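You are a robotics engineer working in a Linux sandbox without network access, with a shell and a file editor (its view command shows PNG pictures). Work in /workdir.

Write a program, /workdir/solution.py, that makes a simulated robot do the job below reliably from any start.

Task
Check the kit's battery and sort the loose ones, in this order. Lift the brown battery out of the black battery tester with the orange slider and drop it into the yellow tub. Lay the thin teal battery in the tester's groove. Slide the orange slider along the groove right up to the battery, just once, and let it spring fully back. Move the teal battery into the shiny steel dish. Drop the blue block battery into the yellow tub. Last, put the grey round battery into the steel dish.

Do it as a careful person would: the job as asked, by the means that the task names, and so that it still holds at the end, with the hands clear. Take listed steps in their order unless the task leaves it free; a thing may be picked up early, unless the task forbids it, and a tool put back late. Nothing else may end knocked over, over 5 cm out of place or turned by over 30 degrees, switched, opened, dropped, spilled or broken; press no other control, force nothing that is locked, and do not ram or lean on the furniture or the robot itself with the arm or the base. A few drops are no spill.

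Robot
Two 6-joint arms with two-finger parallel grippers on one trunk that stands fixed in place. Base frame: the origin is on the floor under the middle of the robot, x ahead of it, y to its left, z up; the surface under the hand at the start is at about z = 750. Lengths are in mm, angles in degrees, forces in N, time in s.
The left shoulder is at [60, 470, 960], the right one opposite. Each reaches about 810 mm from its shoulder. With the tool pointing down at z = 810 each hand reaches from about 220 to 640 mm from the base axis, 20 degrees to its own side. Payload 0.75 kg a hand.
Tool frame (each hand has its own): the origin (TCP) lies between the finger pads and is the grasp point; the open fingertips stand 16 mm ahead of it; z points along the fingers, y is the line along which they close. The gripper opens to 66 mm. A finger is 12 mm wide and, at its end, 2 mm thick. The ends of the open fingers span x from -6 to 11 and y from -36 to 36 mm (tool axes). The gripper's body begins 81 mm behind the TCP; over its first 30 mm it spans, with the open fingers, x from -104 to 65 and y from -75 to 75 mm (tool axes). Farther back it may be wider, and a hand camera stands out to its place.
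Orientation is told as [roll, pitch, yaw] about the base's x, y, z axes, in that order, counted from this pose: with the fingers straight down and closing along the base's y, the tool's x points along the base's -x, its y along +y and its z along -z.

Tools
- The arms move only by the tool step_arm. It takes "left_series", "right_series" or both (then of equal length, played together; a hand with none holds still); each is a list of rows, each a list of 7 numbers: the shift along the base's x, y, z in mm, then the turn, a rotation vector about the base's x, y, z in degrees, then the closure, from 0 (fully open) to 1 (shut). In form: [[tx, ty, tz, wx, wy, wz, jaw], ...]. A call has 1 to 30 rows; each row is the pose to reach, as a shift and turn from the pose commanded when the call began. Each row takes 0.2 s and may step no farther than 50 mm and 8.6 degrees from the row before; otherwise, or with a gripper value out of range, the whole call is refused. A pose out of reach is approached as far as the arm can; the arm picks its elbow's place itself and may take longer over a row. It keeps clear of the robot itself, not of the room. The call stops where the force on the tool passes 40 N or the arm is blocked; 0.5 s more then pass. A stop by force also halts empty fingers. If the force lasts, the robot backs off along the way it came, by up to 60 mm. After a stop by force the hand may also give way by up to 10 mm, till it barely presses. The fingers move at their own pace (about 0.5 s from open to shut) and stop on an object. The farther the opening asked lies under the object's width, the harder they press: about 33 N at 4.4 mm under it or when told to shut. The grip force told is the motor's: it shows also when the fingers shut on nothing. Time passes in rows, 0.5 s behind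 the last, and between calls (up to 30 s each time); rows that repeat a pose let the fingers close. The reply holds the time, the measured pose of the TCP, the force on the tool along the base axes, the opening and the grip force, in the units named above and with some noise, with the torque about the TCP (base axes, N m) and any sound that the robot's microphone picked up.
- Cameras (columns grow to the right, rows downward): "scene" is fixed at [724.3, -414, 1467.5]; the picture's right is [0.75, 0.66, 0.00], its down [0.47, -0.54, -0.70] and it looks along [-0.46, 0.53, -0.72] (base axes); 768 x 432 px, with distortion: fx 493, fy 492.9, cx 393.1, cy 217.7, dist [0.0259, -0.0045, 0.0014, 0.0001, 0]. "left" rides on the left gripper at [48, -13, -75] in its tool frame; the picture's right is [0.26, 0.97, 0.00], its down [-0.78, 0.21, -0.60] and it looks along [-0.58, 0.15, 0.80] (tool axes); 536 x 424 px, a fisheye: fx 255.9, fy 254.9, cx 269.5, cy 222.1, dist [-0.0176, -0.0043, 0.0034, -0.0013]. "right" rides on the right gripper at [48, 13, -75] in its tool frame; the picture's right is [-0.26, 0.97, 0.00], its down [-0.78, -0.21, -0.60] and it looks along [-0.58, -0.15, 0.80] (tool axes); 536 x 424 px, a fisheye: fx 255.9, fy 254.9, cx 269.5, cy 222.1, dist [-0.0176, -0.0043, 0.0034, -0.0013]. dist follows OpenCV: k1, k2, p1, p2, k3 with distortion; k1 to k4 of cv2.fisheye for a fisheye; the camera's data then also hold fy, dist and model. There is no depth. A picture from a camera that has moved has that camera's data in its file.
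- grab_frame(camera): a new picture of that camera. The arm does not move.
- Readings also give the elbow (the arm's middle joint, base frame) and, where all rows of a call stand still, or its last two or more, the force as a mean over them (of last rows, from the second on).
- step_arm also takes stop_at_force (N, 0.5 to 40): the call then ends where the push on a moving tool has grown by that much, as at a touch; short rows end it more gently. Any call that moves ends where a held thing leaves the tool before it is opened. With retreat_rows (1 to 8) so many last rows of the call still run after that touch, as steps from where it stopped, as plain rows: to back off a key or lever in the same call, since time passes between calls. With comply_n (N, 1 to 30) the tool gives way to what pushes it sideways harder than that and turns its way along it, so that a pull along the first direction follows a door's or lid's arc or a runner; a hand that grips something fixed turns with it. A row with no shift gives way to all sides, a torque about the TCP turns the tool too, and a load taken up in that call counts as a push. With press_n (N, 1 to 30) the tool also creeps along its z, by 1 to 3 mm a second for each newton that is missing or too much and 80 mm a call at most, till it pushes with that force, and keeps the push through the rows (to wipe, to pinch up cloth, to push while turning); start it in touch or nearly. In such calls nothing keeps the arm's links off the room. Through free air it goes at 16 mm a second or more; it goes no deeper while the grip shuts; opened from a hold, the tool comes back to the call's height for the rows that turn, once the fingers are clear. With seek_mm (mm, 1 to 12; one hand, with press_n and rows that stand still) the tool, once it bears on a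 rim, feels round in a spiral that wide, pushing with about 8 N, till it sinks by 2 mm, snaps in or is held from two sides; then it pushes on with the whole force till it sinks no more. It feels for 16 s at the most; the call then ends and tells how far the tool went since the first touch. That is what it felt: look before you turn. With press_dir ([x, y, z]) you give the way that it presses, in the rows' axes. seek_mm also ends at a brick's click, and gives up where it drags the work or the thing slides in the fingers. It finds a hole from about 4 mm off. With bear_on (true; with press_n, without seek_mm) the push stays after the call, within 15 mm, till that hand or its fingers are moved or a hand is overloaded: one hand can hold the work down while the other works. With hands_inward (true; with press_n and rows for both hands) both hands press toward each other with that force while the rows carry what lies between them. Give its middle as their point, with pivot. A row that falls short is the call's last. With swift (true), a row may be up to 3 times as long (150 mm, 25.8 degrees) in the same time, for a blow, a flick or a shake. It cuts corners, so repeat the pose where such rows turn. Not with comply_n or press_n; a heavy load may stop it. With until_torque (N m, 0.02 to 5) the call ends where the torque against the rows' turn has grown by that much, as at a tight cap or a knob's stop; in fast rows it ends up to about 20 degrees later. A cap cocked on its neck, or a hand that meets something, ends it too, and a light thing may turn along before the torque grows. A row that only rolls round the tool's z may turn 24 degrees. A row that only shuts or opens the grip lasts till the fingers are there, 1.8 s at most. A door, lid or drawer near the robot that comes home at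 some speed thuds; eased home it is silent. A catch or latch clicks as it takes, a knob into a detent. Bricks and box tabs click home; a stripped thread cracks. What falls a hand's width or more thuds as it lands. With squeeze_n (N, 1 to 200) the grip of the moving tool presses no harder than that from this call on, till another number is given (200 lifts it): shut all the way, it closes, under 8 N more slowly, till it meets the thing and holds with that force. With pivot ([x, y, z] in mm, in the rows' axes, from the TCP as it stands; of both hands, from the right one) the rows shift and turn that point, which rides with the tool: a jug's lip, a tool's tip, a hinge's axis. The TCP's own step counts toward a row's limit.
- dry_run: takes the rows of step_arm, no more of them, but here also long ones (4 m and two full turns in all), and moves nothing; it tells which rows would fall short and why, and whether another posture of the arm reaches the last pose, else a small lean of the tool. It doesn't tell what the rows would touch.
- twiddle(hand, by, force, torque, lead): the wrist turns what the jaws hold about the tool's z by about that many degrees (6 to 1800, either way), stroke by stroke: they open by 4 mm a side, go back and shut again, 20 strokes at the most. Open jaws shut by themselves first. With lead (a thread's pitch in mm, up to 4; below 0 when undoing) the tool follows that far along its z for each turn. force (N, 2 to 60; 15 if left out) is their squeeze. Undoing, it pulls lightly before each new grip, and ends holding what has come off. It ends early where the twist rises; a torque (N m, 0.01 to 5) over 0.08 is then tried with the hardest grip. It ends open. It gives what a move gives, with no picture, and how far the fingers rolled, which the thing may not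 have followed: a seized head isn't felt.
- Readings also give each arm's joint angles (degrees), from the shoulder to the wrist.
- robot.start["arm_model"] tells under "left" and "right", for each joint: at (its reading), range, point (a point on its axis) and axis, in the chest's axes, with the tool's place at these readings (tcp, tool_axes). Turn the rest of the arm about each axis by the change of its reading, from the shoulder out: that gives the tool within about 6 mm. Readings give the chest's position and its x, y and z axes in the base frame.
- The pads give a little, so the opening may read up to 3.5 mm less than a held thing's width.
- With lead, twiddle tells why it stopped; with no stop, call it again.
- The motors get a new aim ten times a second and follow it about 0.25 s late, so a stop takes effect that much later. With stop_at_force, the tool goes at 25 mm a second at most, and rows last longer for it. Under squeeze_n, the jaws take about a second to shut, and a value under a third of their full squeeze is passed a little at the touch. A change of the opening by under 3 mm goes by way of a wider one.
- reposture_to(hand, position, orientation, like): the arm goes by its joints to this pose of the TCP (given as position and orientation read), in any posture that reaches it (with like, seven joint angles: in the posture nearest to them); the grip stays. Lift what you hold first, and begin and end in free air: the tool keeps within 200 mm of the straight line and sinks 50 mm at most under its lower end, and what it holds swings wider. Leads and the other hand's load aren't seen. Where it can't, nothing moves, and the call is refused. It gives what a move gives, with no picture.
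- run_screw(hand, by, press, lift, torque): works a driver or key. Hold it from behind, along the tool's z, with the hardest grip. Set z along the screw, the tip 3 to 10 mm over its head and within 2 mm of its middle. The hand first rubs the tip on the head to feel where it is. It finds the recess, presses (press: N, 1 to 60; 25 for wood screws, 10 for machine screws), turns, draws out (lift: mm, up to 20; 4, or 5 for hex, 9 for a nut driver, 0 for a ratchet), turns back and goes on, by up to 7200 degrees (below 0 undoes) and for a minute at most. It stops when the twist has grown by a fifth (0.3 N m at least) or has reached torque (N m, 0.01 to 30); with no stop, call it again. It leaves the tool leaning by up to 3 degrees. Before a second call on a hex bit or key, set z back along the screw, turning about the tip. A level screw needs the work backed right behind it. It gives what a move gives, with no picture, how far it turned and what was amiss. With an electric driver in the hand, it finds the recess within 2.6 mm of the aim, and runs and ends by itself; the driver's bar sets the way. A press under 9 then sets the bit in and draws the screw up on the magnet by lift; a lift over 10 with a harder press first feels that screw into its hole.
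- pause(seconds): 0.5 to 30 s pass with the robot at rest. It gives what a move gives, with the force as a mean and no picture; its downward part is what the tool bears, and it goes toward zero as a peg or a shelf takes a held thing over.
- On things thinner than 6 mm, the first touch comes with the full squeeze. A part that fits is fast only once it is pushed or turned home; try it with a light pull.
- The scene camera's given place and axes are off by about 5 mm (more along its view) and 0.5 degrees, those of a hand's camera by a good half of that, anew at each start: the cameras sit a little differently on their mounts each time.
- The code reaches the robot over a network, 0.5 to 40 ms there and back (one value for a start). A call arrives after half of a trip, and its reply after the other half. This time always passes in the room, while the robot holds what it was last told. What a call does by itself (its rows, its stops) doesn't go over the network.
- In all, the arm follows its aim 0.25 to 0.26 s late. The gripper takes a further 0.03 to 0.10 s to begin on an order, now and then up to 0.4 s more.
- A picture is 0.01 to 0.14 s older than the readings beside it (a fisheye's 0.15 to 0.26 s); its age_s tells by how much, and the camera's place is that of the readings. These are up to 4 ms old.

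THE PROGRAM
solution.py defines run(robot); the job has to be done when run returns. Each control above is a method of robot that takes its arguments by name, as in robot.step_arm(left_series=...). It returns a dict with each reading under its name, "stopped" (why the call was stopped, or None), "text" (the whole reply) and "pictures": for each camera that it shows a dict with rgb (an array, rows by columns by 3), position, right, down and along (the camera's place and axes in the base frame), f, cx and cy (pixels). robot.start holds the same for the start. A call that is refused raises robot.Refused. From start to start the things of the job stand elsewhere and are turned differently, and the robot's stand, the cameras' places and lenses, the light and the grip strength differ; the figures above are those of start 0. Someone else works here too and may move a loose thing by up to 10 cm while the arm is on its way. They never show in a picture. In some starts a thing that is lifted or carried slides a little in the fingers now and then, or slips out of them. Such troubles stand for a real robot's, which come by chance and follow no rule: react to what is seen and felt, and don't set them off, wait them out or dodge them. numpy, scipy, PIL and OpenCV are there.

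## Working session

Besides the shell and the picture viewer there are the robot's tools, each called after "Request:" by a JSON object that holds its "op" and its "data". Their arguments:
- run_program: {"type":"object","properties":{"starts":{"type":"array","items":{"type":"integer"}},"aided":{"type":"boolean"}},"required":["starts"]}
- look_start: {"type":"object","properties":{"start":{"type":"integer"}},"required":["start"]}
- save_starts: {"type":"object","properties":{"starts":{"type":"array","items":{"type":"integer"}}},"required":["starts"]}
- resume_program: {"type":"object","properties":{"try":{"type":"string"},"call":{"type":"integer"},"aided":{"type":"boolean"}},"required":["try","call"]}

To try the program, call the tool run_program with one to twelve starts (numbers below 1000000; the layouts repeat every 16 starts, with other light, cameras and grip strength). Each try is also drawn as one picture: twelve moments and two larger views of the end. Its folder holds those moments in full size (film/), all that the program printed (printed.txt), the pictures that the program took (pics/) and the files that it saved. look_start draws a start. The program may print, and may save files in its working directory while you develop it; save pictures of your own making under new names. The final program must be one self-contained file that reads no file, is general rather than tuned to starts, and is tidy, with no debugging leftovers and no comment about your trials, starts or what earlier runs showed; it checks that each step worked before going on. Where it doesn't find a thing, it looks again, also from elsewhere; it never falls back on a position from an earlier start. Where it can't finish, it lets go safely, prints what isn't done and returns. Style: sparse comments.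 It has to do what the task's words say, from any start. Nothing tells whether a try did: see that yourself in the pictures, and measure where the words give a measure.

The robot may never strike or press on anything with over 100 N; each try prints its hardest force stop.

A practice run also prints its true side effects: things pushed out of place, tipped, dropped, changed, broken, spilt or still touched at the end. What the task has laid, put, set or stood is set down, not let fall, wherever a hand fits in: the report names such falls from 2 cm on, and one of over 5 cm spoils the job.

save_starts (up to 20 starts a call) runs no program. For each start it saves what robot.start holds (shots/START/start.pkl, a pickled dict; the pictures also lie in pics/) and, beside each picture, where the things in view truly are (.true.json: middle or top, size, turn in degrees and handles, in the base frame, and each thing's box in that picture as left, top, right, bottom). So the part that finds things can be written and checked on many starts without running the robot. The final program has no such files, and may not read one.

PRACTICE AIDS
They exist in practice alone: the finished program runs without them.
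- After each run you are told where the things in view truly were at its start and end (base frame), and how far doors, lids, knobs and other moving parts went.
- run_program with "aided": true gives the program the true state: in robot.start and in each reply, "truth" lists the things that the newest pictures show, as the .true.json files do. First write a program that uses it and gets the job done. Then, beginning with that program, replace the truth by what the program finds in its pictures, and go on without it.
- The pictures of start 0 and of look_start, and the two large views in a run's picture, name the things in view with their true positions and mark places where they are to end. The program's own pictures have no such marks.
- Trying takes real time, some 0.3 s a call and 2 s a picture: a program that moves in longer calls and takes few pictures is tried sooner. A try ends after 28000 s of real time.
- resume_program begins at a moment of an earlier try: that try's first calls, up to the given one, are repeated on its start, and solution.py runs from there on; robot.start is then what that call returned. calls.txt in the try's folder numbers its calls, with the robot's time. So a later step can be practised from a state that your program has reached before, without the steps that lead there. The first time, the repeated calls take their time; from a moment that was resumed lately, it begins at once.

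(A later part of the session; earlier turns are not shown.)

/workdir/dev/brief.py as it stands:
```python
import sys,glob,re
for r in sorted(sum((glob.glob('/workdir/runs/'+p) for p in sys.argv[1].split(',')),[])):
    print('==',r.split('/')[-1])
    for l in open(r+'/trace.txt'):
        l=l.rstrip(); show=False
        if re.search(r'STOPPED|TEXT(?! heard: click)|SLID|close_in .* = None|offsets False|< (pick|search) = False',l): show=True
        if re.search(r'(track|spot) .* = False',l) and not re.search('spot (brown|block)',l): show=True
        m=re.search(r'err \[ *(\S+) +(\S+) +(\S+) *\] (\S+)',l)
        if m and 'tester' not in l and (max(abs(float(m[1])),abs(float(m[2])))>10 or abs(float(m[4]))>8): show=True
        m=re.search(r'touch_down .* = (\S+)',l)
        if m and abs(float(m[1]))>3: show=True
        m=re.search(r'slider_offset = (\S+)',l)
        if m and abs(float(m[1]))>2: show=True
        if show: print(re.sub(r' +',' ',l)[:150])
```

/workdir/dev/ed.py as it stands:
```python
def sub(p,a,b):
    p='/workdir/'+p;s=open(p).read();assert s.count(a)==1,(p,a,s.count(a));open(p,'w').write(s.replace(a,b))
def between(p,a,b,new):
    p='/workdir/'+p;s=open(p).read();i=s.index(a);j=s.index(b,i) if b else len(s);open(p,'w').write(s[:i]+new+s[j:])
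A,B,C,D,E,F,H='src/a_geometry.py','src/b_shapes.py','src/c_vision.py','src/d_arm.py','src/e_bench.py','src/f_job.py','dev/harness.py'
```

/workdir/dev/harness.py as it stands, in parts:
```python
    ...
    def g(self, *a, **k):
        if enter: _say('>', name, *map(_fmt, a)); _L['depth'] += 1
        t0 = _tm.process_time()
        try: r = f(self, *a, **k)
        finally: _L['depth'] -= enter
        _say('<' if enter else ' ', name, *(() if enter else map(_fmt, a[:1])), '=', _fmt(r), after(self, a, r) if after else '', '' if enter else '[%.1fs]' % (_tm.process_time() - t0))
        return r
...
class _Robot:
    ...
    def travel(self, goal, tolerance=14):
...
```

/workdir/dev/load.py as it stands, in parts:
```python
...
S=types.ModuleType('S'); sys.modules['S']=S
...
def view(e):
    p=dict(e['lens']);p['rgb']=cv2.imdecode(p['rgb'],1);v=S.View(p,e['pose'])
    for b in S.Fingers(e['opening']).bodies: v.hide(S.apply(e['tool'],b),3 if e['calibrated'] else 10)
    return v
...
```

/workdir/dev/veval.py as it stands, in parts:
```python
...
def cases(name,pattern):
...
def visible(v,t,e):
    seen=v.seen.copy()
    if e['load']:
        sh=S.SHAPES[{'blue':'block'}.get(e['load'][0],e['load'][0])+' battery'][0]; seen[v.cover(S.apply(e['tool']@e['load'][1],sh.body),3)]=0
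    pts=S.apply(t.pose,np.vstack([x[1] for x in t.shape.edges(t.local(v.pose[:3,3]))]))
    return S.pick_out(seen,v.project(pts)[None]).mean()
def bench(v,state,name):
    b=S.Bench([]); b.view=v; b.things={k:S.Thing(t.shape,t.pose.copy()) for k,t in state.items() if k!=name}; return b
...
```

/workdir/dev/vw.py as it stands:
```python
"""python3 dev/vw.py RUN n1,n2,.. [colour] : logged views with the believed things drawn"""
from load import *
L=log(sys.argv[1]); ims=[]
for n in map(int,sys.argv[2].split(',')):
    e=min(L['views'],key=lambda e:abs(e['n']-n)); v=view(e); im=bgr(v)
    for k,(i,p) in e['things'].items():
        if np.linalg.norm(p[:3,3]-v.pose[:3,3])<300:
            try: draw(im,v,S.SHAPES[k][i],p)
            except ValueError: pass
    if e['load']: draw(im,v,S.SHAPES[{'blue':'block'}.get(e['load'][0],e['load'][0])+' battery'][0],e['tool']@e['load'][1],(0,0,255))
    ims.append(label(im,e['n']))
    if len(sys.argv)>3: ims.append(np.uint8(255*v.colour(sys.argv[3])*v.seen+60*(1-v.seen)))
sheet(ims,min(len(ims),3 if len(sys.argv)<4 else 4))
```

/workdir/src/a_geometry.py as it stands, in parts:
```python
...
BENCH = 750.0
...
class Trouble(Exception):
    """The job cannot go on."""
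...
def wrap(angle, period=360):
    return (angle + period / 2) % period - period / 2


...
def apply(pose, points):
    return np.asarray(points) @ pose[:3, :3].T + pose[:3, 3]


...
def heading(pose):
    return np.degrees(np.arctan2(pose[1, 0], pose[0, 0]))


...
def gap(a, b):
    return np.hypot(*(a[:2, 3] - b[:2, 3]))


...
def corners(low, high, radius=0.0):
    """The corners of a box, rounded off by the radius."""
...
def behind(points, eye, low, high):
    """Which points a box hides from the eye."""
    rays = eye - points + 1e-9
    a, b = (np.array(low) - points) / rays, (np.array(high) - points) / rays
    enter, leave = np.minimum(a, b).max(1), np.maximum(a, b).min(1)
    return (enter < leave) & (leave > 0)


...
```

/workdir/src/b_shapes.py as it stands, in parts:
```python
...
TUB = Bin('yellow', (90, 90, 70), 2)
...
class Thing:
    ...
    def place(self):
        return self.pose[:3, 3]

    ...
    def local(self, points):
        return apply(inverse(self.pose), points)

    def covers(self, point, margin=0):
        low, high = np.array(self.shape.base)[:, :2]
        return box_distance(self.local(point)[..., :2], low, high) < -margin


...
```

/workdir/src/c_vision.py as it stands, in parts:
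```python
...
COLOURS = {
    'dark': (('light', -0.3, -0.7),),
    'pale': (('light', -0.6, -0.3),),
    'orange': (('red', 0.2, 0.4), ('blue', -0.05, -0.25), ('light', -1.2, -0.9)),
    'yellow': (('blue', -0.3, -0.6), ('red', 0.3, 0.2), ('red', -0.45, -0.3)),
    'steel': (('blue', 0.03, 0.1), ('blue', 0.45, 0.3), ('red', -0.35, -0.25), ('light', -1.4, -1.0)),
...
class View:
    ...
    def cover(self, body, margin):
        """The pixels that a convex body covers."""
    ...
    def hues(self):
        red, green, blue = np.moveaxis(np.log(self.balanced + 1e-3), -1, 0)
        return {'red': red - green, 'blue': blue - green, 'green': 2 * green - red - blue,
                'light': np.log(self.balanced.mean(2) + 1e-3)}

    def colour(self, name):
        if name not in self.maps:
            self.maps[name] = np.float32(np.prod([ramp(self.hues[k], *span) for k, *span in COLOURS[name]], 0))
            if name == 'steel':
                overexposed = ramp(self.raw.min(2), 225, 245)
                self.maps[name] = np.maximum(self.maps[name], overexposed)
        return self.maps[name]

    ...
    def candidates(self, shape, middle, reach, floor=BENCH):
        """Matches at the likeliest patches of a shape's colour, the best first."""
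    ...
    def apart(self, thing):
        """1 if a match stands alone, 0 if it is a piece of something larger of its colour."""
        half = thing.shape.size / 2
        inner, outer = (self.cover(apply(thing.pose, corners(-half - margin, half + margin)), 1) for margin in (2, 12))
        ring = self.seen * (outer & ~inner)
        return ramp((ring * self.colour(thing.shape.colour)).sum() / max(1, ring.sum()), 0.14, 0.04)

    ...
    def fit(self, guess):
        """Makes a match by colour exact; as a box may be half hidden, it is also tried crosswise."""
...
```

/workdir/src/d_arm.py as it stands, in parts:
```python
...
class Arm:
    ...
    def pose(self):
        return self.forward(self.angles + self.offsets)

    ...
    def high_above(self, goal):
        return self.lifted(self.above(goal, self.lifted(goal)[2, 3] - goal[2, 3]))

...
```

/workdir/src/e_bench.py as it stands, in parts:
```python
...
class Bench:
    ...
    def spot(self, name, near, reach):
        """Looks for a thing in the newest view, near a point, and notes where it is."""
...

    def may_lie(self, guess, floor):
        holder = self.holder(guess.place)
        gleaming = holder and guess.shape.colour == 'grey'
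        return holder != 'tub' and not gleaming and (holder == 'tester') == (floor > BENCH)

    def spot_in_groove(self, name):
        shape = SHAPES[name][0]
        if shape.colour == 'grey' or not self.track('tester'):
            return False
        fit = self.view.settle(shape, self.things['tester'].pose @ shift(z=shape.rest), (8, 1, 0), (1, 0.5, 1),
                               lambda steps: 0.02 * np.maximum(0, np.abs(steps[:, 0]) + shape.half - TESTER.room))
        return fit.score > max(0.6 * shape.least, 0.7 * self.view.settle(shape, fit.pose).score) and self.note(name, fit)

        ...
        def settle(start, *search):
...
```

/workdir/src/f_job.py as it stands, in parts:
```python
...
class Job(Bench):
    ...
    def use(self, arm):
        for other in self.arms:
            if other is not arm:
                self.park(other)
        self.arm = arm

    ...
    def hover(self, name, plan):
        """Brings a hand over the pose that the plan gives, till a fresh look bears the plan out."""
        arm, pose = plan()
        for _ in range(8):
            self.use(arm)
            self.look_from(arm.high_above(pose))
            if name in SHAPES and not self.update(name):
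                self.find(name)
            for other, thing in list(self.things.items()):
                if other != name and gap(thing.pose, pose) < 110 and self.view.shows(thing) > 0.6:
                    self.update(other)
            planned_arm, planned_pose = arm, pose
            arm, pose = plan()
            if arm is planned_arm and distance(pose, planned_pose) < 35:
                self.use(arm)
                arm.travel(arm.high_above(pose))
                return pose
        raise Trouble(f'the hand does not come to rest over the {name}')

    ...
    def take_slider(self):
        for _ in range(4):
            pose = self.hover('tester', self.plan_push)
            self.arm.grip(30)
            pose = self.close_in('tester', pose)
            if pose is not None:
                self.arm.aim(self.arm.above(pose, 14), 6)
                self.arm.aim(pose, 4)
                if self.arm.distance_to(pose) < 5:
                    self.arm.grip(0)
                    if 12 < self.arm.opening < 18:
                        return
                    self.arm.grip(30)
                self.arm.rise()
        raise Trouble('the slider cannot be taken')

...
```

```bash
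cd /workdir/dev && python3 brief.py '026*' | cut -c1-130; sed 's/  */ /g' ../runs/026_start59/trace.txt | cut -c1-130 | sed -n '/> bring grey/,$p' | head -24; echo; sed 's/  */ /g' ../runs/026_start63/trace.txt | cut -c1-130 | sed -n '/> put block/,$p' | head -24; python3 vw.py 026_start63 163
```

```text
== 026_start56
== 026_start57
== 026_start58
 292.4 #168 track dish = False [0.0s]
 292.4 #168 spot dish = False [0.5s]
== 026_start59
 56.4 #26 spot dish = True <[581.6 66.5 757.5] [73. 0. -0.]>0.90 err [12.6 7.5 -0.5] -1 [0.4s]
== 026_start60
 79.4 #34 track block battery = True <[300.6 104.6 771.1] [24. 0. -0.]>0.98 err [-7.4 6.6 -2.9] -9 [0.0s]
 216.8 #123 SLID -2.4999999999999956
 360.8 #204 spot grey battery = False [2.6s]
== 026_start61
== 026_start62
 55.1 #24 spot tub = True <[350.5 -69.2 783. ] [-0. 0. -0.]>0.73 err [ 5.5 10.8 -2. ] -0 [0.5s]
 58.0 #26 spot dish = True <[483.5 60.3 756.9] [70. 0. -0.]>0.85 err [ 5.5 11.3 -1.1] -1 [1.0s]
 69.2 #29 spot block battery = True <[267.2 211.5 770.2] [118. 0. -0.]>0.52 err [10.2 -4.5 -3.8] -4 [1.8s]
 108.0 #56 spot teal battery = True <[640.7 221.9 755.2] [134. 0. -0.]>0.23 err [91.7 47.9 0.2] 44 [2.0s]
== 026_start63
 57.5 #27 spot dish = True <[504.4 55.7 756.9] [81. 0. -0.]>0.82 err [12.4 10.7 -1.1] -1 [1.0s]
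 79.8 #37 track brown battery = True <[359.8 109.8 771. ] [91. 0. -0.]>0.42 err [-10.2 -1.2 -0. ] 1 [0.1s]
 91.4 #45 track tub = True <[334.3 -82.7 783.2] [ 1. 0. -0.]>1.00 err [-10.7 -2.7 -1.8] 1 [0.0s]
 95.3 #49 track tub = True <[334.6 -81.8 784.1] [ 1. 0. -0.]>1.00 err [-10.4 -1.8 -0.9] 1 [0.0s]
 103.1 #55 track tub = True <[334.5 -82.2 783.4] [ 1. 0. -0.]>1.00 err [-10.5 -2.2 -1.6] 1 [0.1s]
 173.6 #105 track teal battery = True <[362.9 111.2 769.2] [91. 0. -0.]>0.74 err [-10.1 -0.8 0.2] 1 [0.1s]
 207.4 #127 track block battery = True <[261.8 206.5 772.6] [86. 0. -0.]>0.82 err [-10.2 -1.5 -1.4] 1 [0.0s]
 212.0 #131 track block battery = True <[261.4 208.4 773.8] [87. 0. -0.]>0.82 err [-10.6 0.4 -0.2] 2 [0.1s]
 223.5 #139 track tub = True <[333.8 -82.4 783.4] [ 1. 0. -0.]>1.00 err [-11.2 -2.4 -1.6] 1 [0.1s]
 225.6 #141 track tub = True <[334.4 -82.6 782.9] [ 1. 0. -0.]>1.00 err [-10.6 -2.6 -2.1] 1 [0.1s]
 228.8 #144 track tub = True <[334.5 -82. 784.2] [ 1. 0. -0.]>1.00 err [-10.5 -2. -0.8] 1 [0.1s]
 236.6 #150 spot block battery = True <[ 383.4 -114.3 764.2] [115. 0. -0.]>0.29 err [ 15.4 -23.3 -20.8] -2 [4.3s]
 252.3 #153 track block battery = True <[ 387. -103.1 764.3] [120. 0. -0.]>0.45 err [ 19. -12.1 -20.7] 3 [0.1s]
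 252.3 #153 track tub = False [0.0s]
 258.8 #155 track tub = True <[355.1 -71.4 784.1] [-1. 0. -0.]>0.99 err [10.1 8.6 -0.9] -1 [0.1s]
 258.8 #155 track block battery = True <[402.9 -88.6 761.2] [112. 0. -0.]>0.45 err [ 34.9 2.4 -23.8] -5 [0.1s]
 258.8 #155 track tub = True <[355.1 -71.4 784.1] [-1. 0. -0.]>0.99 err [10.1 8.6 -0.9] -1 [0.1s]
 264.2 #157 track block battery = False [0.1s]
 283.8 #163 spot block battery = True <[383.1 -86.7 774. ] [136. 0. -0.]>0.23 err [ 15.1 4.3 -11. ] 19 [3.9s]
 234.9 #146 > bring grey battery dish
 234.9 #146 > search grey battery None
 244.4 #149 spot grey battery = True <[353.3 248.8 757.2] [103. 0. -0.]>0.48 err [ 2.3 -0.2 0.2] 0 [1.8s]
 244.4 #149 < search = True 
 244.4 #149 > pick grey battery ((0 dish) (6 relay))
 244.4 #149 plan_pick grey battery = (left <[353.9 252.8 769.6] [-75. -0. -29.]>) [3.4s]
 254.0 #151 track grey battery = True <[352.3 249.6 757.2] [103. 0. -0.]>0.49 err [1.3 0.6 0.2] -0 [0.1s]
 254.0 #151 plan_pick grey battery = (left <[353.9 242.4 765.6] [-79. 6. 27.]>) [3.1s]
 260.9 #153 track grey battery = True <[353. 248.7 757.2] [103. 0. -0.]>0.51 err [ 2. -0.3 0.2] 0 [0.1s]
 260.9 #153 plan_pick grey battery = (left <[353.7 252.7 769.6] [-75. -0. -29.]>) [3.3s]
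 267.9 #155 track grey battery = True <[352.6 249.7 757.2] [103. 0. -0.]>0.48 err [1.6 0.7 0.2] -0 [0.1s]
 267.9 #155 plan_pick grey battery = (left <[354.2 242.4 765.6] [-79. 6. 27.]>) [2.8s]
 274.4 #157 track grey battery = True <[353.3 248.8 757.2] [103. 0. -0.]>0.51 err [ 2.3 -0.2 0.2] 0 [0.1s]
 274.4 #157 plan_pick grey battery = (left <[353.9 252.8 769.6] [-75. -0. -29.]>) [2.7s]
 280.7 #159 track grey battery = True <[352.9 249.2 757.2] [103. 0. -0.]>0.49 err [1.9 0.2 0.2] -0 [0.1s]
 280.7 #159 plan_pick grey battery = (left <[354.5 242. 765.6] [-79. 6. 27.]>) [3.0s]
 287.3 #161 track grey battery = True <[353.1 248.2 757.2] [103. 0. -0.]>0.51 err [ 2.1 -0.8 0.2] 0 [0.1s]
 287.3 #161 plan_pick grey battery = (left <[353.8 252.2 769.6] [-75. -0. -29.]>) [2.8s]
 293.8 #163 track grey battery = True <[352.4 250.1 757.2] [103. 0. -0.]>0.49 err [1.4 1.1 0.2] -0 [0.1s]
 293.8 #163 plan_pick grey battery = (left <[354. 242.9 765.6] [-79. 6. 27.]>) [2.4s]
 299.8 #165 track grey battery = True <[353. 248.7 757.2] [103. 0. -0.]>0.51 err [ 2. -0.3 0.2] 0 [0.1s]
 299.8 #165 plan_pick grey battery = (left <[353.6 252.7 769.6] [-75. -0. -29.]>) [2.9s]
 299.8 #165 > withdraw
 306.7 #166 < withdraw = None 

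 219.3 #135 > put block battery ((0 tub) (6 relay))
 223.5 #139 track tub = True <[333.8 -82.4 783.4] [ 1. 0. -0.]>1.00 err [-11.2 -2.4 -1.6] 1 [0.1s]
 225.6 #141 track tub = True <[334.4 -82.6 782.9] [ 1. 0. -0.]>1.00 err [-10.6 -2.6 -2.1] 1 [0.1s]
 225.6 #141 hover tub = <[334.8 -83.5 807.2] [-64. -4. -9.]> [0.4s]
 228.8 #144 track tub = True <[334.5 -82. 784.2] [ 1. 0. -0.]>1.00 err [-10.5 -2. -0.8] 1 [0.1s]
 228.8 #144 close_in tub = <[334.9 -82.9 808.5] [-64. -4. -9.]> [0.1s]
 231.7 #146 < put = None 
 231.7 #146 > has_arrived block battery tub False
 236.6 #150 track tub = True <[335.4 -82.6 782.7] [ 1. 0. -0.]>0.98 err [-9.6 -2.6 -2.3] 1 [0.1s]
 236.6 #150 spot block battery = True <[ 383.4 -114.3 764.2] [115. 0. -0.]>0.29 err [ 15.4 -23.3 -20.8] -2 [4.3s]
 236.6 #150 < has_arrived = False 
 236.6 #150 > pick block battery ((0 tub) (16 relay))
 236.6 #150 plan_pick block battery = (right <[ 381. -103.7 773.3] [-62. 4. -24.]>) [0.6s]
 252.3 #153 track block battery = True <[ 387. -103.1 764.3] [120. 0. -0.]>0.45 err [ 19. -12.1 -20.7] 3 [0.1s]
 252.3 #153 track tub = False [0.0s]
 252.3 #153 spot tub = True <[354.5 -73.4 782.4] [-1. 0. -0.]>0.71 err [ 9.5 6.6 -2.6] -1 [0.6s]
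 252.3 #153 plan_pick block battery = (right <[ 387.9 -102.6 773.6] [30. -9. 5.]>) [1.0s]
 258.8 #155 track tub = True <[355.1 -71.4 784.1] [-1. 0. -0.]>0.99 err [10.1 8.6 -0.9] -1 [0.1s]
 258.8 #155 track block battery = True <[402.9 -88.6 761.2] [112. 0. -0.]>0.45 err [ 34.9 2.4 -23.8] -5 [0.1s]
 258.8 #155 track tub = True <[355.1 -71.4 784.1] [-1. 0. -0.]>0.99 err [10.1 8.6 -0.9] -1 [0.1s]
 258.8 #155 plan_pick block battery = (right <[399.8 -78.5 768.7] [113. -1. -21.]>) [0.7s]
 264.2 #157 track block battery = False [0.1s]
 264.2 #157 spot block battery = False [2.5s]
 264.2 #157 > search block battery None
```

View /tmp/a.png

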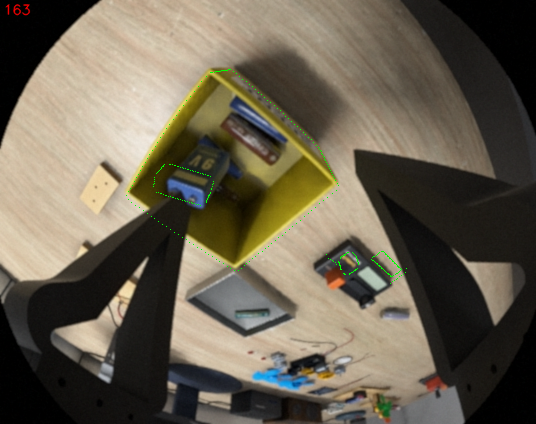

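```bash
cd /workdir/dev && cat > /tmp/e.py <<'EOF'
from ed import *
between(E,"    def may_lie(","    def spot_in_groove",'''    def may_lie(self, guess, floor):
        """What shows in the tub's mouth is in the tub, and gleam on a holder is no grey battery."""
        holder, tub = self.holder(guess.place), self.things['tub']
        in_tub = behind(tub.local([guess.place]), tub.local(self.view.pose[:3, 3]), *TUB.base)[0]
        gleaming = holder and guess.shape.colour == 'grey'
        return not in_tub and not gleaming and (holder == 'tester') == (floor > BENCH)

''')
sub(F,"for _ in range(8):\n            self.use(arm)","for _ in range(4):\n            self.use(arm)")
sub(F,"""                self.use(arm)
                arm.travel(arm.high_above(pose))
                return pose
        raise Trouble(f'the hand does not come to rest over the {name}')
""","""                break
        self.use(arm)
        arm.travel(arm.high_above(pose))
        return pose
""")
EOF
PYTHONPATH=. python3 /tmp/e.py; sed 's/  */ /g' ../runs/026_start62/trace.txt | cut -c1-130 | sed -n '/> bring teal battery tester/,$p' | head -14;  sed 's/  */ /g' ../runs/026_start58/trace.txt | cut -c1-130 | grep -B3 -A7 "#168 *track dish"; python3 vw.py 026_start62 56 teal && cp /tmp/a.png /tmp/b.png && python3 vw.py 026_start58 168 && python3 -c "
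import cv2,numpy as np
cv2.imwrite('/tmp/a.png',np.hstack([cv2.imread('/tmp/b.png'),cv2.imread('/tmp/a.png')]))"
```

```text
 103.7 #54 > bring teal battery tester
 103.7 #54 > search teal battery None
 108.0 #56 spot teal battery = True <[640.7 221.9 755.2] [134. 0. -0.]>0.23 err [91.7 47.9 0.2] 44 [2.0s]
 111.6 #58 spot teal battery = True <[554.4 176.4 755.2] [88. 0. -0.]>0.31 err [5.4 2.4 0.2] -2 [1.8s]
 111.6 #58 < search = True 
 111.6 #58 > pick teal battery ((0 tester) (6 relay))
 111.6 #58 plan_pick teal battery = (left <[552.3 163.9 767.9] [-93. -7. -0.]>) [0.3s]
 117.7 #60 track teal battery = True <[556. 173.3 755.2] [88. 0. -0.]>0.43 err [ 7. -0.7 0.2] -2 [0.1s]
 117.7 #60 plan_pick teal battery = (left <[556. 172.8 767.5] [-92. 0. -10.]>) [0.2s]
 119.5 #61 hover teal battery = <[556. 172.8 767.5] [-92. 0. -10.]> [0.6s]
 124.5 #65 track teal battery = True <[555.5 172.3 755.2] [88. 0. -0.]>0.49 err [ 6.5 -1.7 0.2] -2 [0.1s]
 124.5 #65 close_in teal battery = <[555.5 171.8 767.5] [-92. 0. -10.]> [0.1s]
 128.3 #67 touch_down <[555.5 171.8 767.5] [-92. 0. -10.]> = 0.03 [-0.9 0.9 0. -0. 0.3 0. ] [0.0s]
 129.9 #68 shut 9.3
 275.9 #161 shut 12.7
 279.9 #163 < pick = True 
 279.9 #163 > put grey battery ((0 dish) (6 relay))
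 292.4 #168 track dish = False [0.0s]
 292.4 #168 spot dish = False [0.5s]
 292.4 #168 > search dish None
 302.4 #172 spot dish = True <[524.9 -1.5 756.1] [89. 0. -0.]>0.59 err [-2.1 0.5 -1.9] -0 [0.7s]
 302.4 #172 < search = True 
 302.4 #172 track dish = True <[525. -1.5 756. ] [89. 0. -0.]>0.79 err [-2. 0.5 -2. ] -0 [0.0s]
 302.4 #172 track teal battery = True <[526.2 18.2 754.8] [148. 0. -0.]>0.20 err [-0.8 -0.8 -2.2] -0 [0.0s]
 312.5 #174 hover dish = <[518.2 -17.7 765.1] [146. -24. -15.]> [2.2s]
```

View /tmp/a.png

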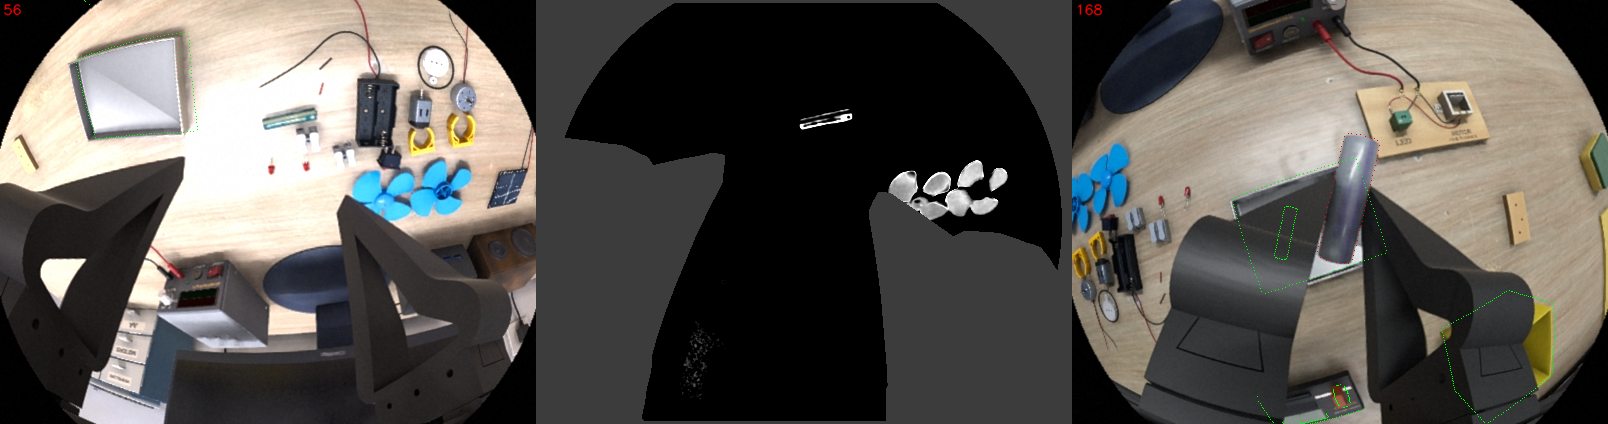

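```bash
cd /workdir/dev && cat > tealprop.py <<'EOF'
from veval import *
np.set_printoptions(precision=2,suppress=True)
rows=[]
for r,e,state,dist,ang in cases('teal battery',sys.argv[1]):
    t=state['teal battery']
    if abs(t.place[2]-755)>1.2 or t.place[0]<540 or t.place[1]<70 or dist<190 or e['load'] or abs(S.wrap(S.heading(t.pose)-90,180))>3: continue
    v=view(e)
    if visible(v,t,e)<0.9: continue
    m=v.cover(S.apply(t.pose,t.shape.body),5); w=v.colour('teal')*v.seen
    area=v.cover(S.corners(t.place+(50,20,-5),t.place+(130,170,20)),0)
    def stat(mask):
        k=(w*mask)>0.3
        return (int(k.sum()),)+tuple(np.percentile(v.hues[h][k],[10,50,90]) if k.sum()>15 else np.zeros(3) for h in ('red','blue','light'))
    b=bench(v,state,'teal battery'); ok=b.spot('teal battery',t.place,130); f=b.things.get('teal battery')
    ap=v.apart(v.settle(t.shape,t.pose))
    a,p=stat(m),stat(area)
    if p[0]>15 or not ok or f.score<0.36 or ap<1: print(r,e['n'],ok and '%.2f %.0f'%(f.score,S.gap(f.pose,t.pose)),'ap%.1f'%ap,'T',*a,'| P',*(p if p[0]>15 else ()))
    rows.append(np.r_[a[1],a[2],a[3],f.score if ok else 0])
R=np.array(rows); print(len(R),'min',R.min(0),'\nmed',np.median(R,0),'\nmax',R.max(0))
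EOF
python3 tealprop.py '026*,025*,024*,023*,022*,020*,018*,015*' | cut -c1-200
```

```text
015s0 60 0.51 4 ap1.0 T 468 [-0.39 -0.23 -0.17] [-0.    0.04  0.13] [-0.74 -0.41 -0.19] | P 179 [-0.56 -0.45 -0.34] [0.27 0.32 0.35] [-0.8  -0.33 -0.16]
015s0 62 0.50 5 ap1.0 T 457 [-0.51 -0.29 -0.16] [0.01 0.09 0.16] [-0.71 -0.41 -0.21] | P 192 [-1.33 -0.59 -0.4 ] [0.28 0.32 0.34] [-0.38 -0.16 -0.1 ]
015s2 52 0.51 3 ap1.0 T 428 [-0.43 -0.24 -0.17] [0.   0.05 0.13] [-0.59 -0.39 -0.17] | P 1673 [-1.23 -1.1  -0.45] [0.26 0.31 0.34] [-0.39 -0.13 -0.1 ]
015s2 54 0.56 3 ap1.0 T 485 [-0.51 -0.27 -0.16] [0.   0.07 0.15] [-0.67 -0.39 -0.21] | P 1170 [-1.09 -0.82 -0.4 ] [0.24 0.31 0.34] [-0.37 -0.16 -0.11]
015s3 58 0.52 2 ap1.0 T 499 [-0.44 -0.25 -0.18] [0.01 0.06 0.16] [-0.65 -0.42 -0.19] | P 126 [-0.54 -0.45 -0.36] [0.28 0.32 0.36] [-0.67 -0.34 -0.16]
015s3 60 0.50 2 ap1.0 T 479 [-0.58 -0.31 -0.17] [0.01 0.1  0.17] [-0.77 -0.48 -0.2 ] | P 98 [-0.56 -0.45 -0.34] [0.27 0.32 0.35] [-0.6  -0.31 -0.14]
015s4 55 0.53 4 ap1.0 T 388 [-0.34 -0.23 -0.17] [0.01 0.06 0.11] [-1.06 -0.5  -0.27] | P 46 [-0.55 -0.48 -0.37] [0.27 0.33 0.35] [-0.9  -0.29 -0.17]
015s5 57 0.59 9 ap1.0 T 351 [-0.43 -0.28 -0.18] [-0.    0.06  0.11] [-0.82 -0.48 -0.22] | P 351 [-0.65 -0.46 -0.31] [0.22 0.29 0.35] [-0.84 -0.34 -0.14]
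015s5 59 0.58 8 ap1.0 T 330 [-0.49 -0.25 -0.18] [-0.    0.05  0.15] [-0.68 -0.4  -0.2 ] | P 135 [-0.69 -0.49 -0.31] [0.22 0.29 0.35] [-0.45 -0.26 -0.1 ]
015s6 57 0.51 2 ap1.0 T 447 [-0.39 -0.24 -0.18] [-0.01  0.05  0.13] [-0.59 -0.4  -0.17] | P 162 [-0.58 -0.45 -0.33] [0.26 0.32 0.36] [-0.7  -0.39 -0.18]
015s6 59 0.54 1 ap1.0 T 500 [-0.5  -0.28 -0.17] [-0.    0.08  0.16] [-0.71 -0.41 -0.2 ] | P 64 [-0.53 -0.47 -0.38] [0.29 0.33 0.35] [-0.73 -0.28 -0.19]
018s10 58 0.49 4 ap1.0 T 489 [-0.38 -0.24 -0.18] [-0.01  0.04  0.13] [-0.65 -0.4  -0.19] | P 176 [-0.58 -0.46 -0.37] [0.28 0.32 0.36] [-0.82 -0.37 -0.16]
018s10 60 0.52 4 ap1.0 T 521 [-0.46 -0.27 -0.16] [-0.    0.08  0.16] [-0.67 -0.43 -0.22] | P 69 [-0.57 -0.44 -0.37] [0.29 0.33 0.35] [-0.47 -0.3  -0.16]
018s11 55 0.49 3 ap1.0 T 484 [-0.38 -0.22 -0.16] [0.   0.05 0.14] [-0.69 -0.4  -0.2 ] | P 62 [-0.52 -0.45 -0.39] [0.31 0.33 0.36] [-0.63 -0.3  -0.18]
018s11 57 0.53 3 ap1.0 T 496 [-0.51 -0.29 -0.17] [0.   0.1  0.16] [-0.7  -0.42 -0.23] | P 45 [-0.57 -0.47 -0.39] [0.3  0.33 0.35] [-0.44 -0.26 -0.17]
018s12 57 0.47 5 ap1.0 T 483 [-0.39 -0.24 -0.17] [-0.01  0.05  0.12] [-1.   -0.49 -0.25] | P 97 [-0.56 -0.46 -0.35] [0.27 0.31 0.35] [-1.   -0.31 -0.14]
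018s3 58 0.53 1 ap1.0 T 503 [-0.45 -0.26 -0.18] [0.01 0.06 0.16] [-0.62 -0.42 -0.19] | P 144 [-0.54 -0.44 -0.36] [0.28 0.32 0.36] [-0.63 -0.35 -0.16]
018s3 60 0.50 2 ap1.0 T 489 [-0.56 -0.3  -0.16] [0.01 0.1  0.17] [-0.77 -0.45 -0.21] | P 93 [-0.55 -0.45 -0.37] [0.28 0.31 0.35] [-0.49 -0.29 -0.12]
018s7 58 0.51 3 ap1.0 T 529 [-0.39 -0.23 -0.17] [0.   0.05 0.14] [-0.64 -0.43 -0.22] | P 123 [-0.53 -0.44 -0.36] [0.29 0.33 0.35] [-0.68 -0.33 -0.17]
018s7 60 0.54 3 ap1.0 T 545 [-0.48 -0.27 -0.16] [0.   0.08 0.15] [-0.68 -0.42 -0.22] | P 39 [-0.53 -0.46 -0.39] [0.3  0.34 0.36] [-0.42 -0.28 -0.19]
018s9 57 0.60 2 ap1.0 T 518 [-0.58 -0.29 -0.19] [-0.01  0.06  0.15] [-0.86 -0.5  -0.22] | P 537 [-0.85 -0.56 -0.33] [0.22 0.3  0.35] [-0.63 -0.23 -0.11]
018s9 59 0.59 3 ap1.0 T 546 [-0.73 -0.31 -0.17] [0.   0.09 0.18] [-0.86 -0.52 -0.25] | P 283 [-0.81 -0.58 -0.35] [0.23 0.3  0.35] [-0.43 -0.19 -0.1 ]
020s10 59 0.49 4 ap1.0 T 482 [-0.38 -0.24 -0.17] [-0.01  0.05  0.13] [-0.66 -0.39 -0.2 ] | P 162 [-0.56 -0.45 -0.36] [0.28 0.32 0.35] [-0.82 -0.38 -0.18]
020s10 61 0.51 4 ap1.0 T 534 [-0.46 -0.27 -0.17] [-0.    0.08  0.15] [-0.69 -0.44 -0.23] | P 73 [-0.56 -0.46 -0.38] [0.29 0.32 0.35] [-0.5  -0.28 -0.13]
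020s11 26 0.49 17 ap0.8 T 87 [-0.24 -0.2  -0.16] [0.01 0.03 0.07] [-0.99 -0.64 -0.33] | P
020s11 54 0.49 4 ap1.0 T 488 [-0.37 -0.23 -0.16] [-0.    0.05  0.14] [-0.69 -0.39 -0.2 ] | P 54 [-0.55 -0.45 -0.4 ] [0.3  0.33 0.36] [-0.57 -0.31 -0.18]
020s11 56 0.53 4 ap1.0 T 499 [-0.51 -0.29 -0.17] [0.   0.1  0.16] [-0.71 -0.44 -0.22] | P 55 [-0.59 -0.48 -0.38] [0.3  0.34 0.36] [-0.44 -0.25 -0.16]
020s13 55 0.55 3 ap1.0 T 503 [-0.55 -0.27 -0.18] [-0.01  0.06  0.16] [-0.79 -0.53 -0.24] | P 342 [-0.63 -0.45 -0.32] [0.24 0.3  0.35] [-0.98 -0.32 -0.14]
020s13 57 0.59 4 ap1.0 T 533 [-0.67 -0.3  -0.17] [0.   0.1  0.18] [-0.79 -0.47 -0.21] | P 116 [-0.61 -0.47 -0.33] [0.26 0.3  0.35] [-0.5  -0.27 -0.11]
020s14 56 0.46 8 ap1.0 T 351 [-0.36 -0.22 -0.16] [-0.01  0.04  0.13] [-0.66 -0.32 -0.14] | P 97 [-0.54 -0.44 -0.35] [0.28 0.32 0.35] [-0.85 -0.39 -0.18]
020s14 58 0.52 8 ap1.0 T 329 [-0.45 -0.24 -0.16] [0.   0.05 0.15] [-0.57 -0.35 -0.2 ] | P 76 [-0.54 -0.45 -0.37] [0.29 0.33 0.35] [-0.78 -0.33 -0.16]
020s15 58 0.48 8 ap1.0 T 385 [-0.44 -0.28 -0.19] [-0.    0.07  0.14] [-0.48 -0.3  -0.16] | P 127 [-0.57 -0.46 -0.35] [0.27 0.32 0.35] [-0.79 -0.4  -0.16]
020s15 60 0.54 10 ap1.0 T 381 [-0.55 -0.33 -0.21] [0.04 0.11 0.17] [-0.72 -0.45 -0.21] | P 109 [-0.53 -0.46 -0.37] [0.3  0.33 0.36] [-0.53 -0.3  -0.17]
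020s8 59 0.58 4 ap1.0 T 533 [-0.46 -0.27 -0.18] [-0.01  0.05  0.14] [-0.72 -0.47 -0.22] | P 338 [-0.62 -0.46 -0.31] [0.23 0.3  0.35] [-0.81 -0.37 -0.16]
020s8 61 0.59 4 ap1.0 T 548 [-0.66 -0.31 -0.18] [-0.    0.09  0.17] [-0.8  -0.46 -0.2 ] | P 123 [-0.61 -0.46 -0.34] [0.24 0.3  0.34] [-0.49 -0.26 -0.11]
022s15 50 0.47 8 ap1.0 T 385 [-0.45 -0.28 -0.19] [-0.    0.08  0.14] [-0.5  -0.32 -0.17] | P 128 [-0.57 -0.47 -0.36] [0.28 0.33 0.36] [-0.8  -0.36 -0.18]
022s15 52 0.54 9 ap1.0 T 374 [-0.54 -0.33 -0.21] [0.04 0.11 0.16] [-0.69 -0.44 -0.21] | P 95 [-0.55 -0.45 -0.37] [0.3  0.33 0.36] [-0.62 -0.35 -0.22]
022s24 27 0.55 4 ap1.0 T 215 [-0.32 -0.23 -0.18] [0.01 0.05 0.11] [-0.76 -0.41 -0.24] | P 26 [-0.54 -0.44 -0.37] [0.28 0.31 0.36] [-0.94 -0.64 -0.24]
022s24 52 0.56 1 ap1.0 T 510 [-0.4  -0.23 -0.17] [-0.01  0.04  0.13] [-0.74 -0.43 -0.19] | P 185 [-0.6  -0.45 -0.34] [0.26 0.31 0.35] [-0.93 -0.38 -0.18]
022s24 54 0.55 1 ap1.0 T 546 [-0.57 -0.29 -0.17] [-0.01  0.08  0.15] [-0.78 -0.46 -0.23] | P 132 [-0.59 -0.43 -0.34] [0.25 0.3  0.34] [-0.51 -0.26 -0.1 ]
022s35 53 0.60 1 ap1.0 T 487 [-0.51 -0.27 -0.18] [0.   0.07 0.16] [-0.77 -0.45 -0.22] | P 229 [-0.6  -0.46 -0.35] [0.26 0.31 0.35] [-0.78 -0.28 -0.12]
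022s35 55 0.61 1 ap1.0 T 569 [-0.67 -0.3  -0.17] [0.   0.09 0.17] [-0.83 -0.53 -0.24] | P 162 [-0.67 -0.51 -0.37] [0.26 0.31 0.35] [-0.44 -0.2  -0.1 ]
023s17 64 0.48 5 ap1.0 T 371 [-0.3  -0.21 -0.16] [-0.    0.04  0.1 ] [-0.9  -0.44 -0.19] | P 50 [-0.54 -0.46 -0.35] [0.28 0.34 0.35] [-0.98 -0.55 -0.22]
023s17 83 0.50 4 ap1.0 T 353 [-0.31 -0.21 -0.17] [-0.    0.05  0.09] [-0.88 -0.44 -0.17] | P 47 [-0.53 -0.46 -0.37] [0.29 0.33 0.36] [-0.91 -0.54 -0.22]
023s22 76 0.48 2 ap1.0 T 444 [-0.43 -0.26 -0.19] [-0.02  0.04  0.13] [-0.7  -0.44 -0.19] | P 252 [-0.61 -0.47 -0.34] [0.25 0.31 0.35] [-0.78 -0.38 -0.16]
023s22 78 0.49 1 ap1.0 T 472 [-0.55 -0.29 -0.17] [-0.    0.09  0.16] [-0.75 -0.46 -0.2 ] | P 83 [-0.58 -0.45 -0.35] [0.27 0.31 0.35] [-0.49 -0.3  -0.17]
023s24 70 0.51 1 ap1.0 T 473 [-0.4  -0.24 -0.18] [-0.02  0.04  0.13] [-0.72 -0.44 -0.22] | P 245 [-0.61 -0.45 -0.32] [0.24 0.3  0.35] [-0.91 -0.35 -0.14]
023s24 72 0.52 2 ap1.0 T 531 [-0.58 -0.29 -0.17] [-0.    0.08  0.16] [-0.79 -0.48 -0.22] | P 136 [-0.6  -0.46 -0.34] [0.26 0.3  0.35] [-0.53 -0.27 -0.11]
023s35 83 0.58 1 ap1.0 T 491 [-0.51 -0.27 -0.18] [0.   0.07 0.15] [-0.75 -0.44 -0.21] | P 227 [-0.62 -0.46 -0.35] [0.26 0.31 0.35] [-0.76 -0.29 -0.14]
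023s35 85 0.59 2 ap1.0 T 550 [-0.67 -0.3  -0.17] [0.   0.09 0.17] [-0.81 -0.52 -0.24] | P 166 [-0.7  -0.48 -0.36] [0.25 0.29 0.35] [-0.51 -0.2  -0.1 ]
024s19 27 0.41 15 ap1.0 T 133 [-0.23 -0.19 -0.16] [-0.    0.02  0.05] [-0.62 -0.38 -0.26] | P 29 [-0.61 -0.47 -0.34] [0.26 0.32 0.35] [-0.75 -0.56 -0.19]
024s19 66 0.51 1 ap1.0 T 563 [-0.5  -0.27 -0.19] [-0.01  0.05  0.15] [-0.76 -0.5  -0.23] | P 514 [-0.82 -0.54 -0.32] [0.21 0.29 0.35] [-0.71 -0.24 -0.12]
024s19 103 0.58 1 ap1.0 T 498 [-0.45 -0.27 -0.18] [-0.    0.06  0.15] [-0.69 -0.43 -0.19] | P 467 [-0.79 -0.53 -0.33] [0.23 0.3  0.35] [-0.66 -0.25 -0.12]
024s19 105 0.57 2 ap1.0 T 528 [-0.61 -0.3  -0.18] [0.   0.08 0.17] [-0.76 -0.48 -0.22] | P 285 [-0.87 -0.58 -0.35] [0.24 0.3  0.35] [-0.44 -0.19 -0.11]
024s24 27 0.56 7 ap1.0 T 218 [-0.31 -0.23 -0.18] [0.01 0.04 0.11] [-0.81 -0.42 -0.24] | P 22 [-0.52 -0.46 -0.33] [0.25 0.31 0.35] [-0.91 -0.47 -0.19]
024s24 72 0.53 1 ap1.0 T 491 [-0.4  -0.24 -0.17] [-0.01  0.04  0.13] [-0.75 -0.44 -0.22] | P 225 [-0.6  -0.46 -0.34] [0.26 0.31 0.35] [-0.87 -0.34 -0.15]
024s24 74 0.53 2 ap1.0 T 550 [-0.58 -0.29 -0.17] [-0.01  0.08  0.16] [-0.79 -0.48 -0.22] | P 124 [-0.58 -0.45 -0.35] [0.26 0.31 0.34] [-0.49 -0.25 -0.11]
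024s28 74 0.53 8 ap1.0 T 531 [-0.43 -0.28 -0.18] [-0.    0.05  0.14] [-0.88 -0.49 -0.23] | P 123 [-0.57 -0.43 -0.33] [0.25 0.31 0.35] [-1.06 -0.38 -0.15]
024s28 79 0.61 2 ap1.0 T 612 [-0.56 -0.28 -0.17] [-0.    0.07  0.17] [-0.87 -0.55 -0.28] | P 74 [-0.55 -0.44 -0.35] [0.26 0.3  0.34] [-0.65 -0.19 -0.13]
025s21 38 0.52 13 ap1.0 T 195 [-0.33 -0.24 -0.17] [0.   0.05 0.08] [-0.79 -0.49 -0.24] | P 75 [-0.57 -0.43 -0.28] [0.21 0.31 0.35] [-1.61 -0.69 -0.22]
025s21 53 0.53 11 ap1.0 T 293 [-0.36 -0.23 -0.18] [0.02 0.07 0.11] [-0.87 -0.43 -0.2 ] | P 30 [-0.52 -0.43 -0.28] [0.18 0.32 0.35] [-1.79 -0.7  -0.21]
025s21 109 0.56 8 ap1.0 T 384 [-0.37 -0.24 -0.18] [-0.01  0.04  0.12] [-0.68 -0.39 -0.18] | P 231 [-0.57 -0.45 -0.34] [0.26 0.31 0.35] [-0.74 -0.35 -0.16]
025s21 111 0.52 9 ap1.0 T 339 [-0.42 -0.23 -0.17] [-0.01  0.04  0.14] [-0.57 -0.33 -0.17] | P 57 [-0.54 -0.41 -0.33] [0.26 0.3  0.34] [-0.41 -0.28 -0.15]
025s24 27 0.55 3 ap1.0 T 214 [-0.32 -0.23 -0.17] [0.01 0.04 0.11] [-0.79 -0.42 -0.25] | P 32 [-0.52 -0.44 -0.36] [0.27 0.31 0.35] [-1.01 -0.51 -0.21]
025s24 74 0.53 1 ap1.0 T 487 [-0.41 -0.24 -0.18] [-0.01  0.04  0.13] [-0.74 -0.45 -0.21] | P 247 [-0.59 -0.47 -0.33] [0.25 0.31 0.35] [-0.99 -0.35 -0.16]
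025s24 76 0.53 2 ap1.0 T 538 [-0.57 -0.29 -0.17] [-0.    0.08  0.16] [-0.8  -0.49 -0.23] | P 126 [-0.57 -0.44 -0.35] [0.26 0.3  0.35] [-0.5  -0.24 -0.1 ]
025s28 94 0.52 8 ap1.0 T 531 [-0.44 -0.27 -0.18] [-0.    0.05  0.13] [-0.88 -0.49 -0.24] | P 165 [-0.64 -0.47 -0.33] [0.26 0.31 0.35] [-0.99 -0.41 -0.11]
025s28 99 0.60 2 ap1.0 T 587 [-0.56 -0.29 -0.17] [-0.    0.08  0.17] [-0.87 -0.56 -0.26] | P 81 [-0.58 -0.44 -0.34] [0.26 0.3  0.34] [-0.61 -0.18 -0.13]
026s56 56 0.43 2 ap1.0 T 476 [-0.33 -0.22 -0.17] [-0.01  0.04  0.11] [-0.69 -0.42 -0.22] | P 239 [-0.56 -0.46 -0.36] [0.28 0.32 0.35] [-1.03 -0.34 -0.15]
026s56 58 0.50 1 ap1.0 T 528 [-0.46 -0.28 -0.16] [-0.    0.09  0.16] [-0.63 -0.39 -0.2 ] | P 47 [-0.54 -0.45 -0.38] [0.3  0.33 0.36] [-0.39 -0.25 -0.14]
026s57 59 0.46 2 ap1.0 T 443 [-0.46 -0.26 -0.17] [-0.01  0.06  0.12] [-0.79 -0.42 -0.21] | P 1965 [-1.39 -1.22 -0.49] [0.27 0.32 0.34] [-0.36 -0.15 -0.12]
026s57 61 0.54 1 ap1.0 T 499 [-0.59 -0.3  -0.16] [0.01 0.09 0.16] [-0.79 -0.47 -0.24] | P 363 [-1.08 -0.66 -0.39] [0.24 0.3  0.34] [-0.38 -0.16 -0.1 ]
026s58 59 0.54 2 ap1.0 T 510 [-0.44 -0.25 -0.18] [0.   0.05 0.14] [-0.73 -0.44 -0.21] | P 194 [-0.6  -0.46 -0.35] [0.27 0.31 0.35] [-0.78 -0.32 -0.15]
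026s58 61 0.53 3 ap1.0 T 524 [-0.56 -0.28 -0.17] [-0.    0.07  0.16] [-0.73 -0.45 -0.22] | P 74 [-0.56 -0.45 -0.37] [0.28 0.32 0.35] [-0.45 -0.31 -0.16]
026s59 26 0.48 16 ap1.0 T 130 [-0.31 -0.21 -0.17] [0.   0.03 0.06] [-0.83 -0.41 -0.29] | P 26 [-0.57 -0.44 -0.36] [0.26 0.31 0.36] [-0.91 -0.41 -0.18]
026s59 55 0.55 2 ap1.0 T 485 [-0.43 -0.25 -0.17] [-0.    0.05  0.14] [-0.74 -0.42 -0.2 ] | P 254 [-0.67 -0.48 -0.34] [0.25 0.31 0.35] [-0.69 -0.28 -0.12]
026s59 57 0.54 3 ap1.0 T 487 [-0.61 -0.3  -0.17] [0.01 0.1  0.16] [-0.75 -0.47 -0.23] | P 237 [-0.74 -0.56 -0.37] [0.26 0.31 0.35] [-0.47 -0.21 -0.09]
026s60 57 0.42 7 ap1.0 T 544 [-0.33 -0.23 -0.17] [0.01 0.05 0.12] [-0.72 -0.38 -0.2 ] | P 143 [-0.58 -0.47 -0.36] [0.26 0.31 0.35] [-0.66 -0.24 -0.1 ]
026s61 56 0.46 3 ap1.0 T 512 [-0.48 -0.26 -0.18] [-0.01  0.06  0.15] [-0.65 -0.41 -0.19] | P 237 [-0.55 -0.45 -0.35] [0.27 0.32 0.36] [-0.71 -0.34 -0.18]
026s61 58 0.51 3 ap1.0 T 503 [-0.59 -0.31 -0.17] [-0.    0.1   0.17] [-0.77 -0.41 -0.18] | P 59 [-0.54 -0.44 -0.35] [0.28 0.32 0.35] [-0.41 -0.27 -0.18]
026s62 56 0.23 103 ap1.0 T 190 [-0.38 -0.2  -0.16] [-0.    0.02  0.11] [-0.71 -0.38 -0.17] | P 3257 [-1.26 -1.06 -0.62] [0.19 0.25 0.31] [-0.3  -0.2  -0.15]
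026s62 60 False ap1.0 T 248 [-0.53 -0.27 -0.17] [0.01 0.08 0.16] [-0.61 -0.35 -0.18] | P 3389 [-1.22 -1.02 -0.6 ] [0.19 0.24 0.31] [-0.31 -0.24 -0.18]
026s63 57 0.46 8 ap1.0 T 391 [-0.52 -0.3  -0.2 ] [0.   0.08 0.14] [-0.62 -0.38 -0.18] | P 572 [-1.   -0.61 -0.35] [0.22 0.31 0.35] [-0.7  -0.24 -0.12]
026s63 59 0.53 9 ap1.0 T 470 [-0.65 -0.35 -0.21] [0.03 0.11 0.17] [-0.79 -0.5  -0.23] | P 1844 [-1.2  -1.04 -0.49] [0.26 0.33 0.35] [-0.31 -0.16 -0.12]
94 min [-0.73 -0.35 -0.21 -0.02  0.02  0.05 -1.06 -0.64 -0.33  0.  ] 
med [-0.44 -0.26 -0.17 -0.    0.06  0.14 -0.74 -0.43 -0.21  0.52] 
max [-0.23 -0.19 -0.16  0.04  0.11  0.18 -0.48 -0.3  -0.14  0.61]
```

```bash
cd /workdir/dev && cat > tealtune.py <<'EOF'
from veval import *
from multiprocessing import Pool
np.set_printoptions(precision=2,suppress=True)
V={'old':S.COLOURS['teal'],
   'a':(('red',-0.1,-0.22),('red',-1.05,-0.8),('green',0.02,0.14),('blue',-0.07,0.02),('blue',0.31,0.21),('light',0.0,-0.25)),
   'b':(('red',-0.06,-0.18),('red',-1.05,-0.8),('green',0.02,0.12),('blue',-0.09,0.0),('blue',0.31,0.21),('light',0.1,-0.15)),
   'c':(('red',-0.04,-0.14),('red',-1.05,-0.8),('green',0.02,0.1),('blue',-0.09,0.0),('blue',0.31,0.21),('light',0.15,-0.1))}
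def one(c):
    r,e,state,dist,ang=c; t=state['teal battery']
    if t.place[2]>758 or e['load'] or dist<150: return None
    v=view(e)
    if visible(v,t,e)<0.9: return None
    out=[]
    for k in V:
        S.COLOURS['teal']=V[k]; v.maps={}
        fs=[v.fit(g) for g in v.candidates(t.shape,t.place,170)[:3] if g.score>0.1]
        out+=[max([f.score for f in fs if S.gap(f.pose,t.pose)<20],default=0),max([f.score for f in fs if S.gap(f.pose,t.pose)>=20],default=0)]
    return r,e['n'],'dish' in state and bool(state['dish'].covers(t.place)),np.array(out)
if __name__=='__main__':
    with Pool(2) as p: res=[x for x in p.map(one,list(cases('teal battery',sys.argv[1]))) if x]
    for d in (False,True):
        R=np.array([x[3] for x in res if x[2]==d]); print('in dish',d,len(R))
        for i,k in enumerate(V): print(' ',k,'true low',np.sort(R[:,2*i])[:6],'med %.2f'%np.median(R[:,2*i]),'false high',np.sort(R[:,2*i+1])[-4:])
EOF
time python3 tealtune.py '026*,025*,020*'
```

```text
in dish False 39
  old true low [0.   0.   0.42 0.43 0.46 0.46] med 0.52 false high [0.16 0.22 0.3  0.35]
  a true low [0.36 0.42 0.43 0.44 0.45 0.46] med 0.52 false high [0.   0.09 0.22 0.23]
  b true low [0.53 0.56 0.56 0.56 0.56 0.56] med 0.65 false high [0.2  0.22 0.24 0.33]
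  c true low [0.56 0.57 0.58 0.61 0.62 0.62] med 0.70 false high [0.23 0.24 0.25 0.34]
in dish True 33
  old true low [0.25 0.26 0.27 0.35 0.37 0.4 ] med 0.55 false high [0.15 0.15 0.16 0.2 ]
  a true low [0.25 0.26 0.27 0.35 0.37 0.4 ] med 0.52 false high [0.11 0.14 0.14 0.15]
  b true low [0.44 0.45 0.47 0.48 0.49 0.52] med 0.64 false high [0.23 0.23 0.24 0.26]
  c true low [0.56 0.57 0.58 0.58 0.58 0.58] med 0.70 false high [0.23 0.25 0.31 0.4 ]
real	0m59.013s
user	1m53.679s
sys	0m1.148s
```

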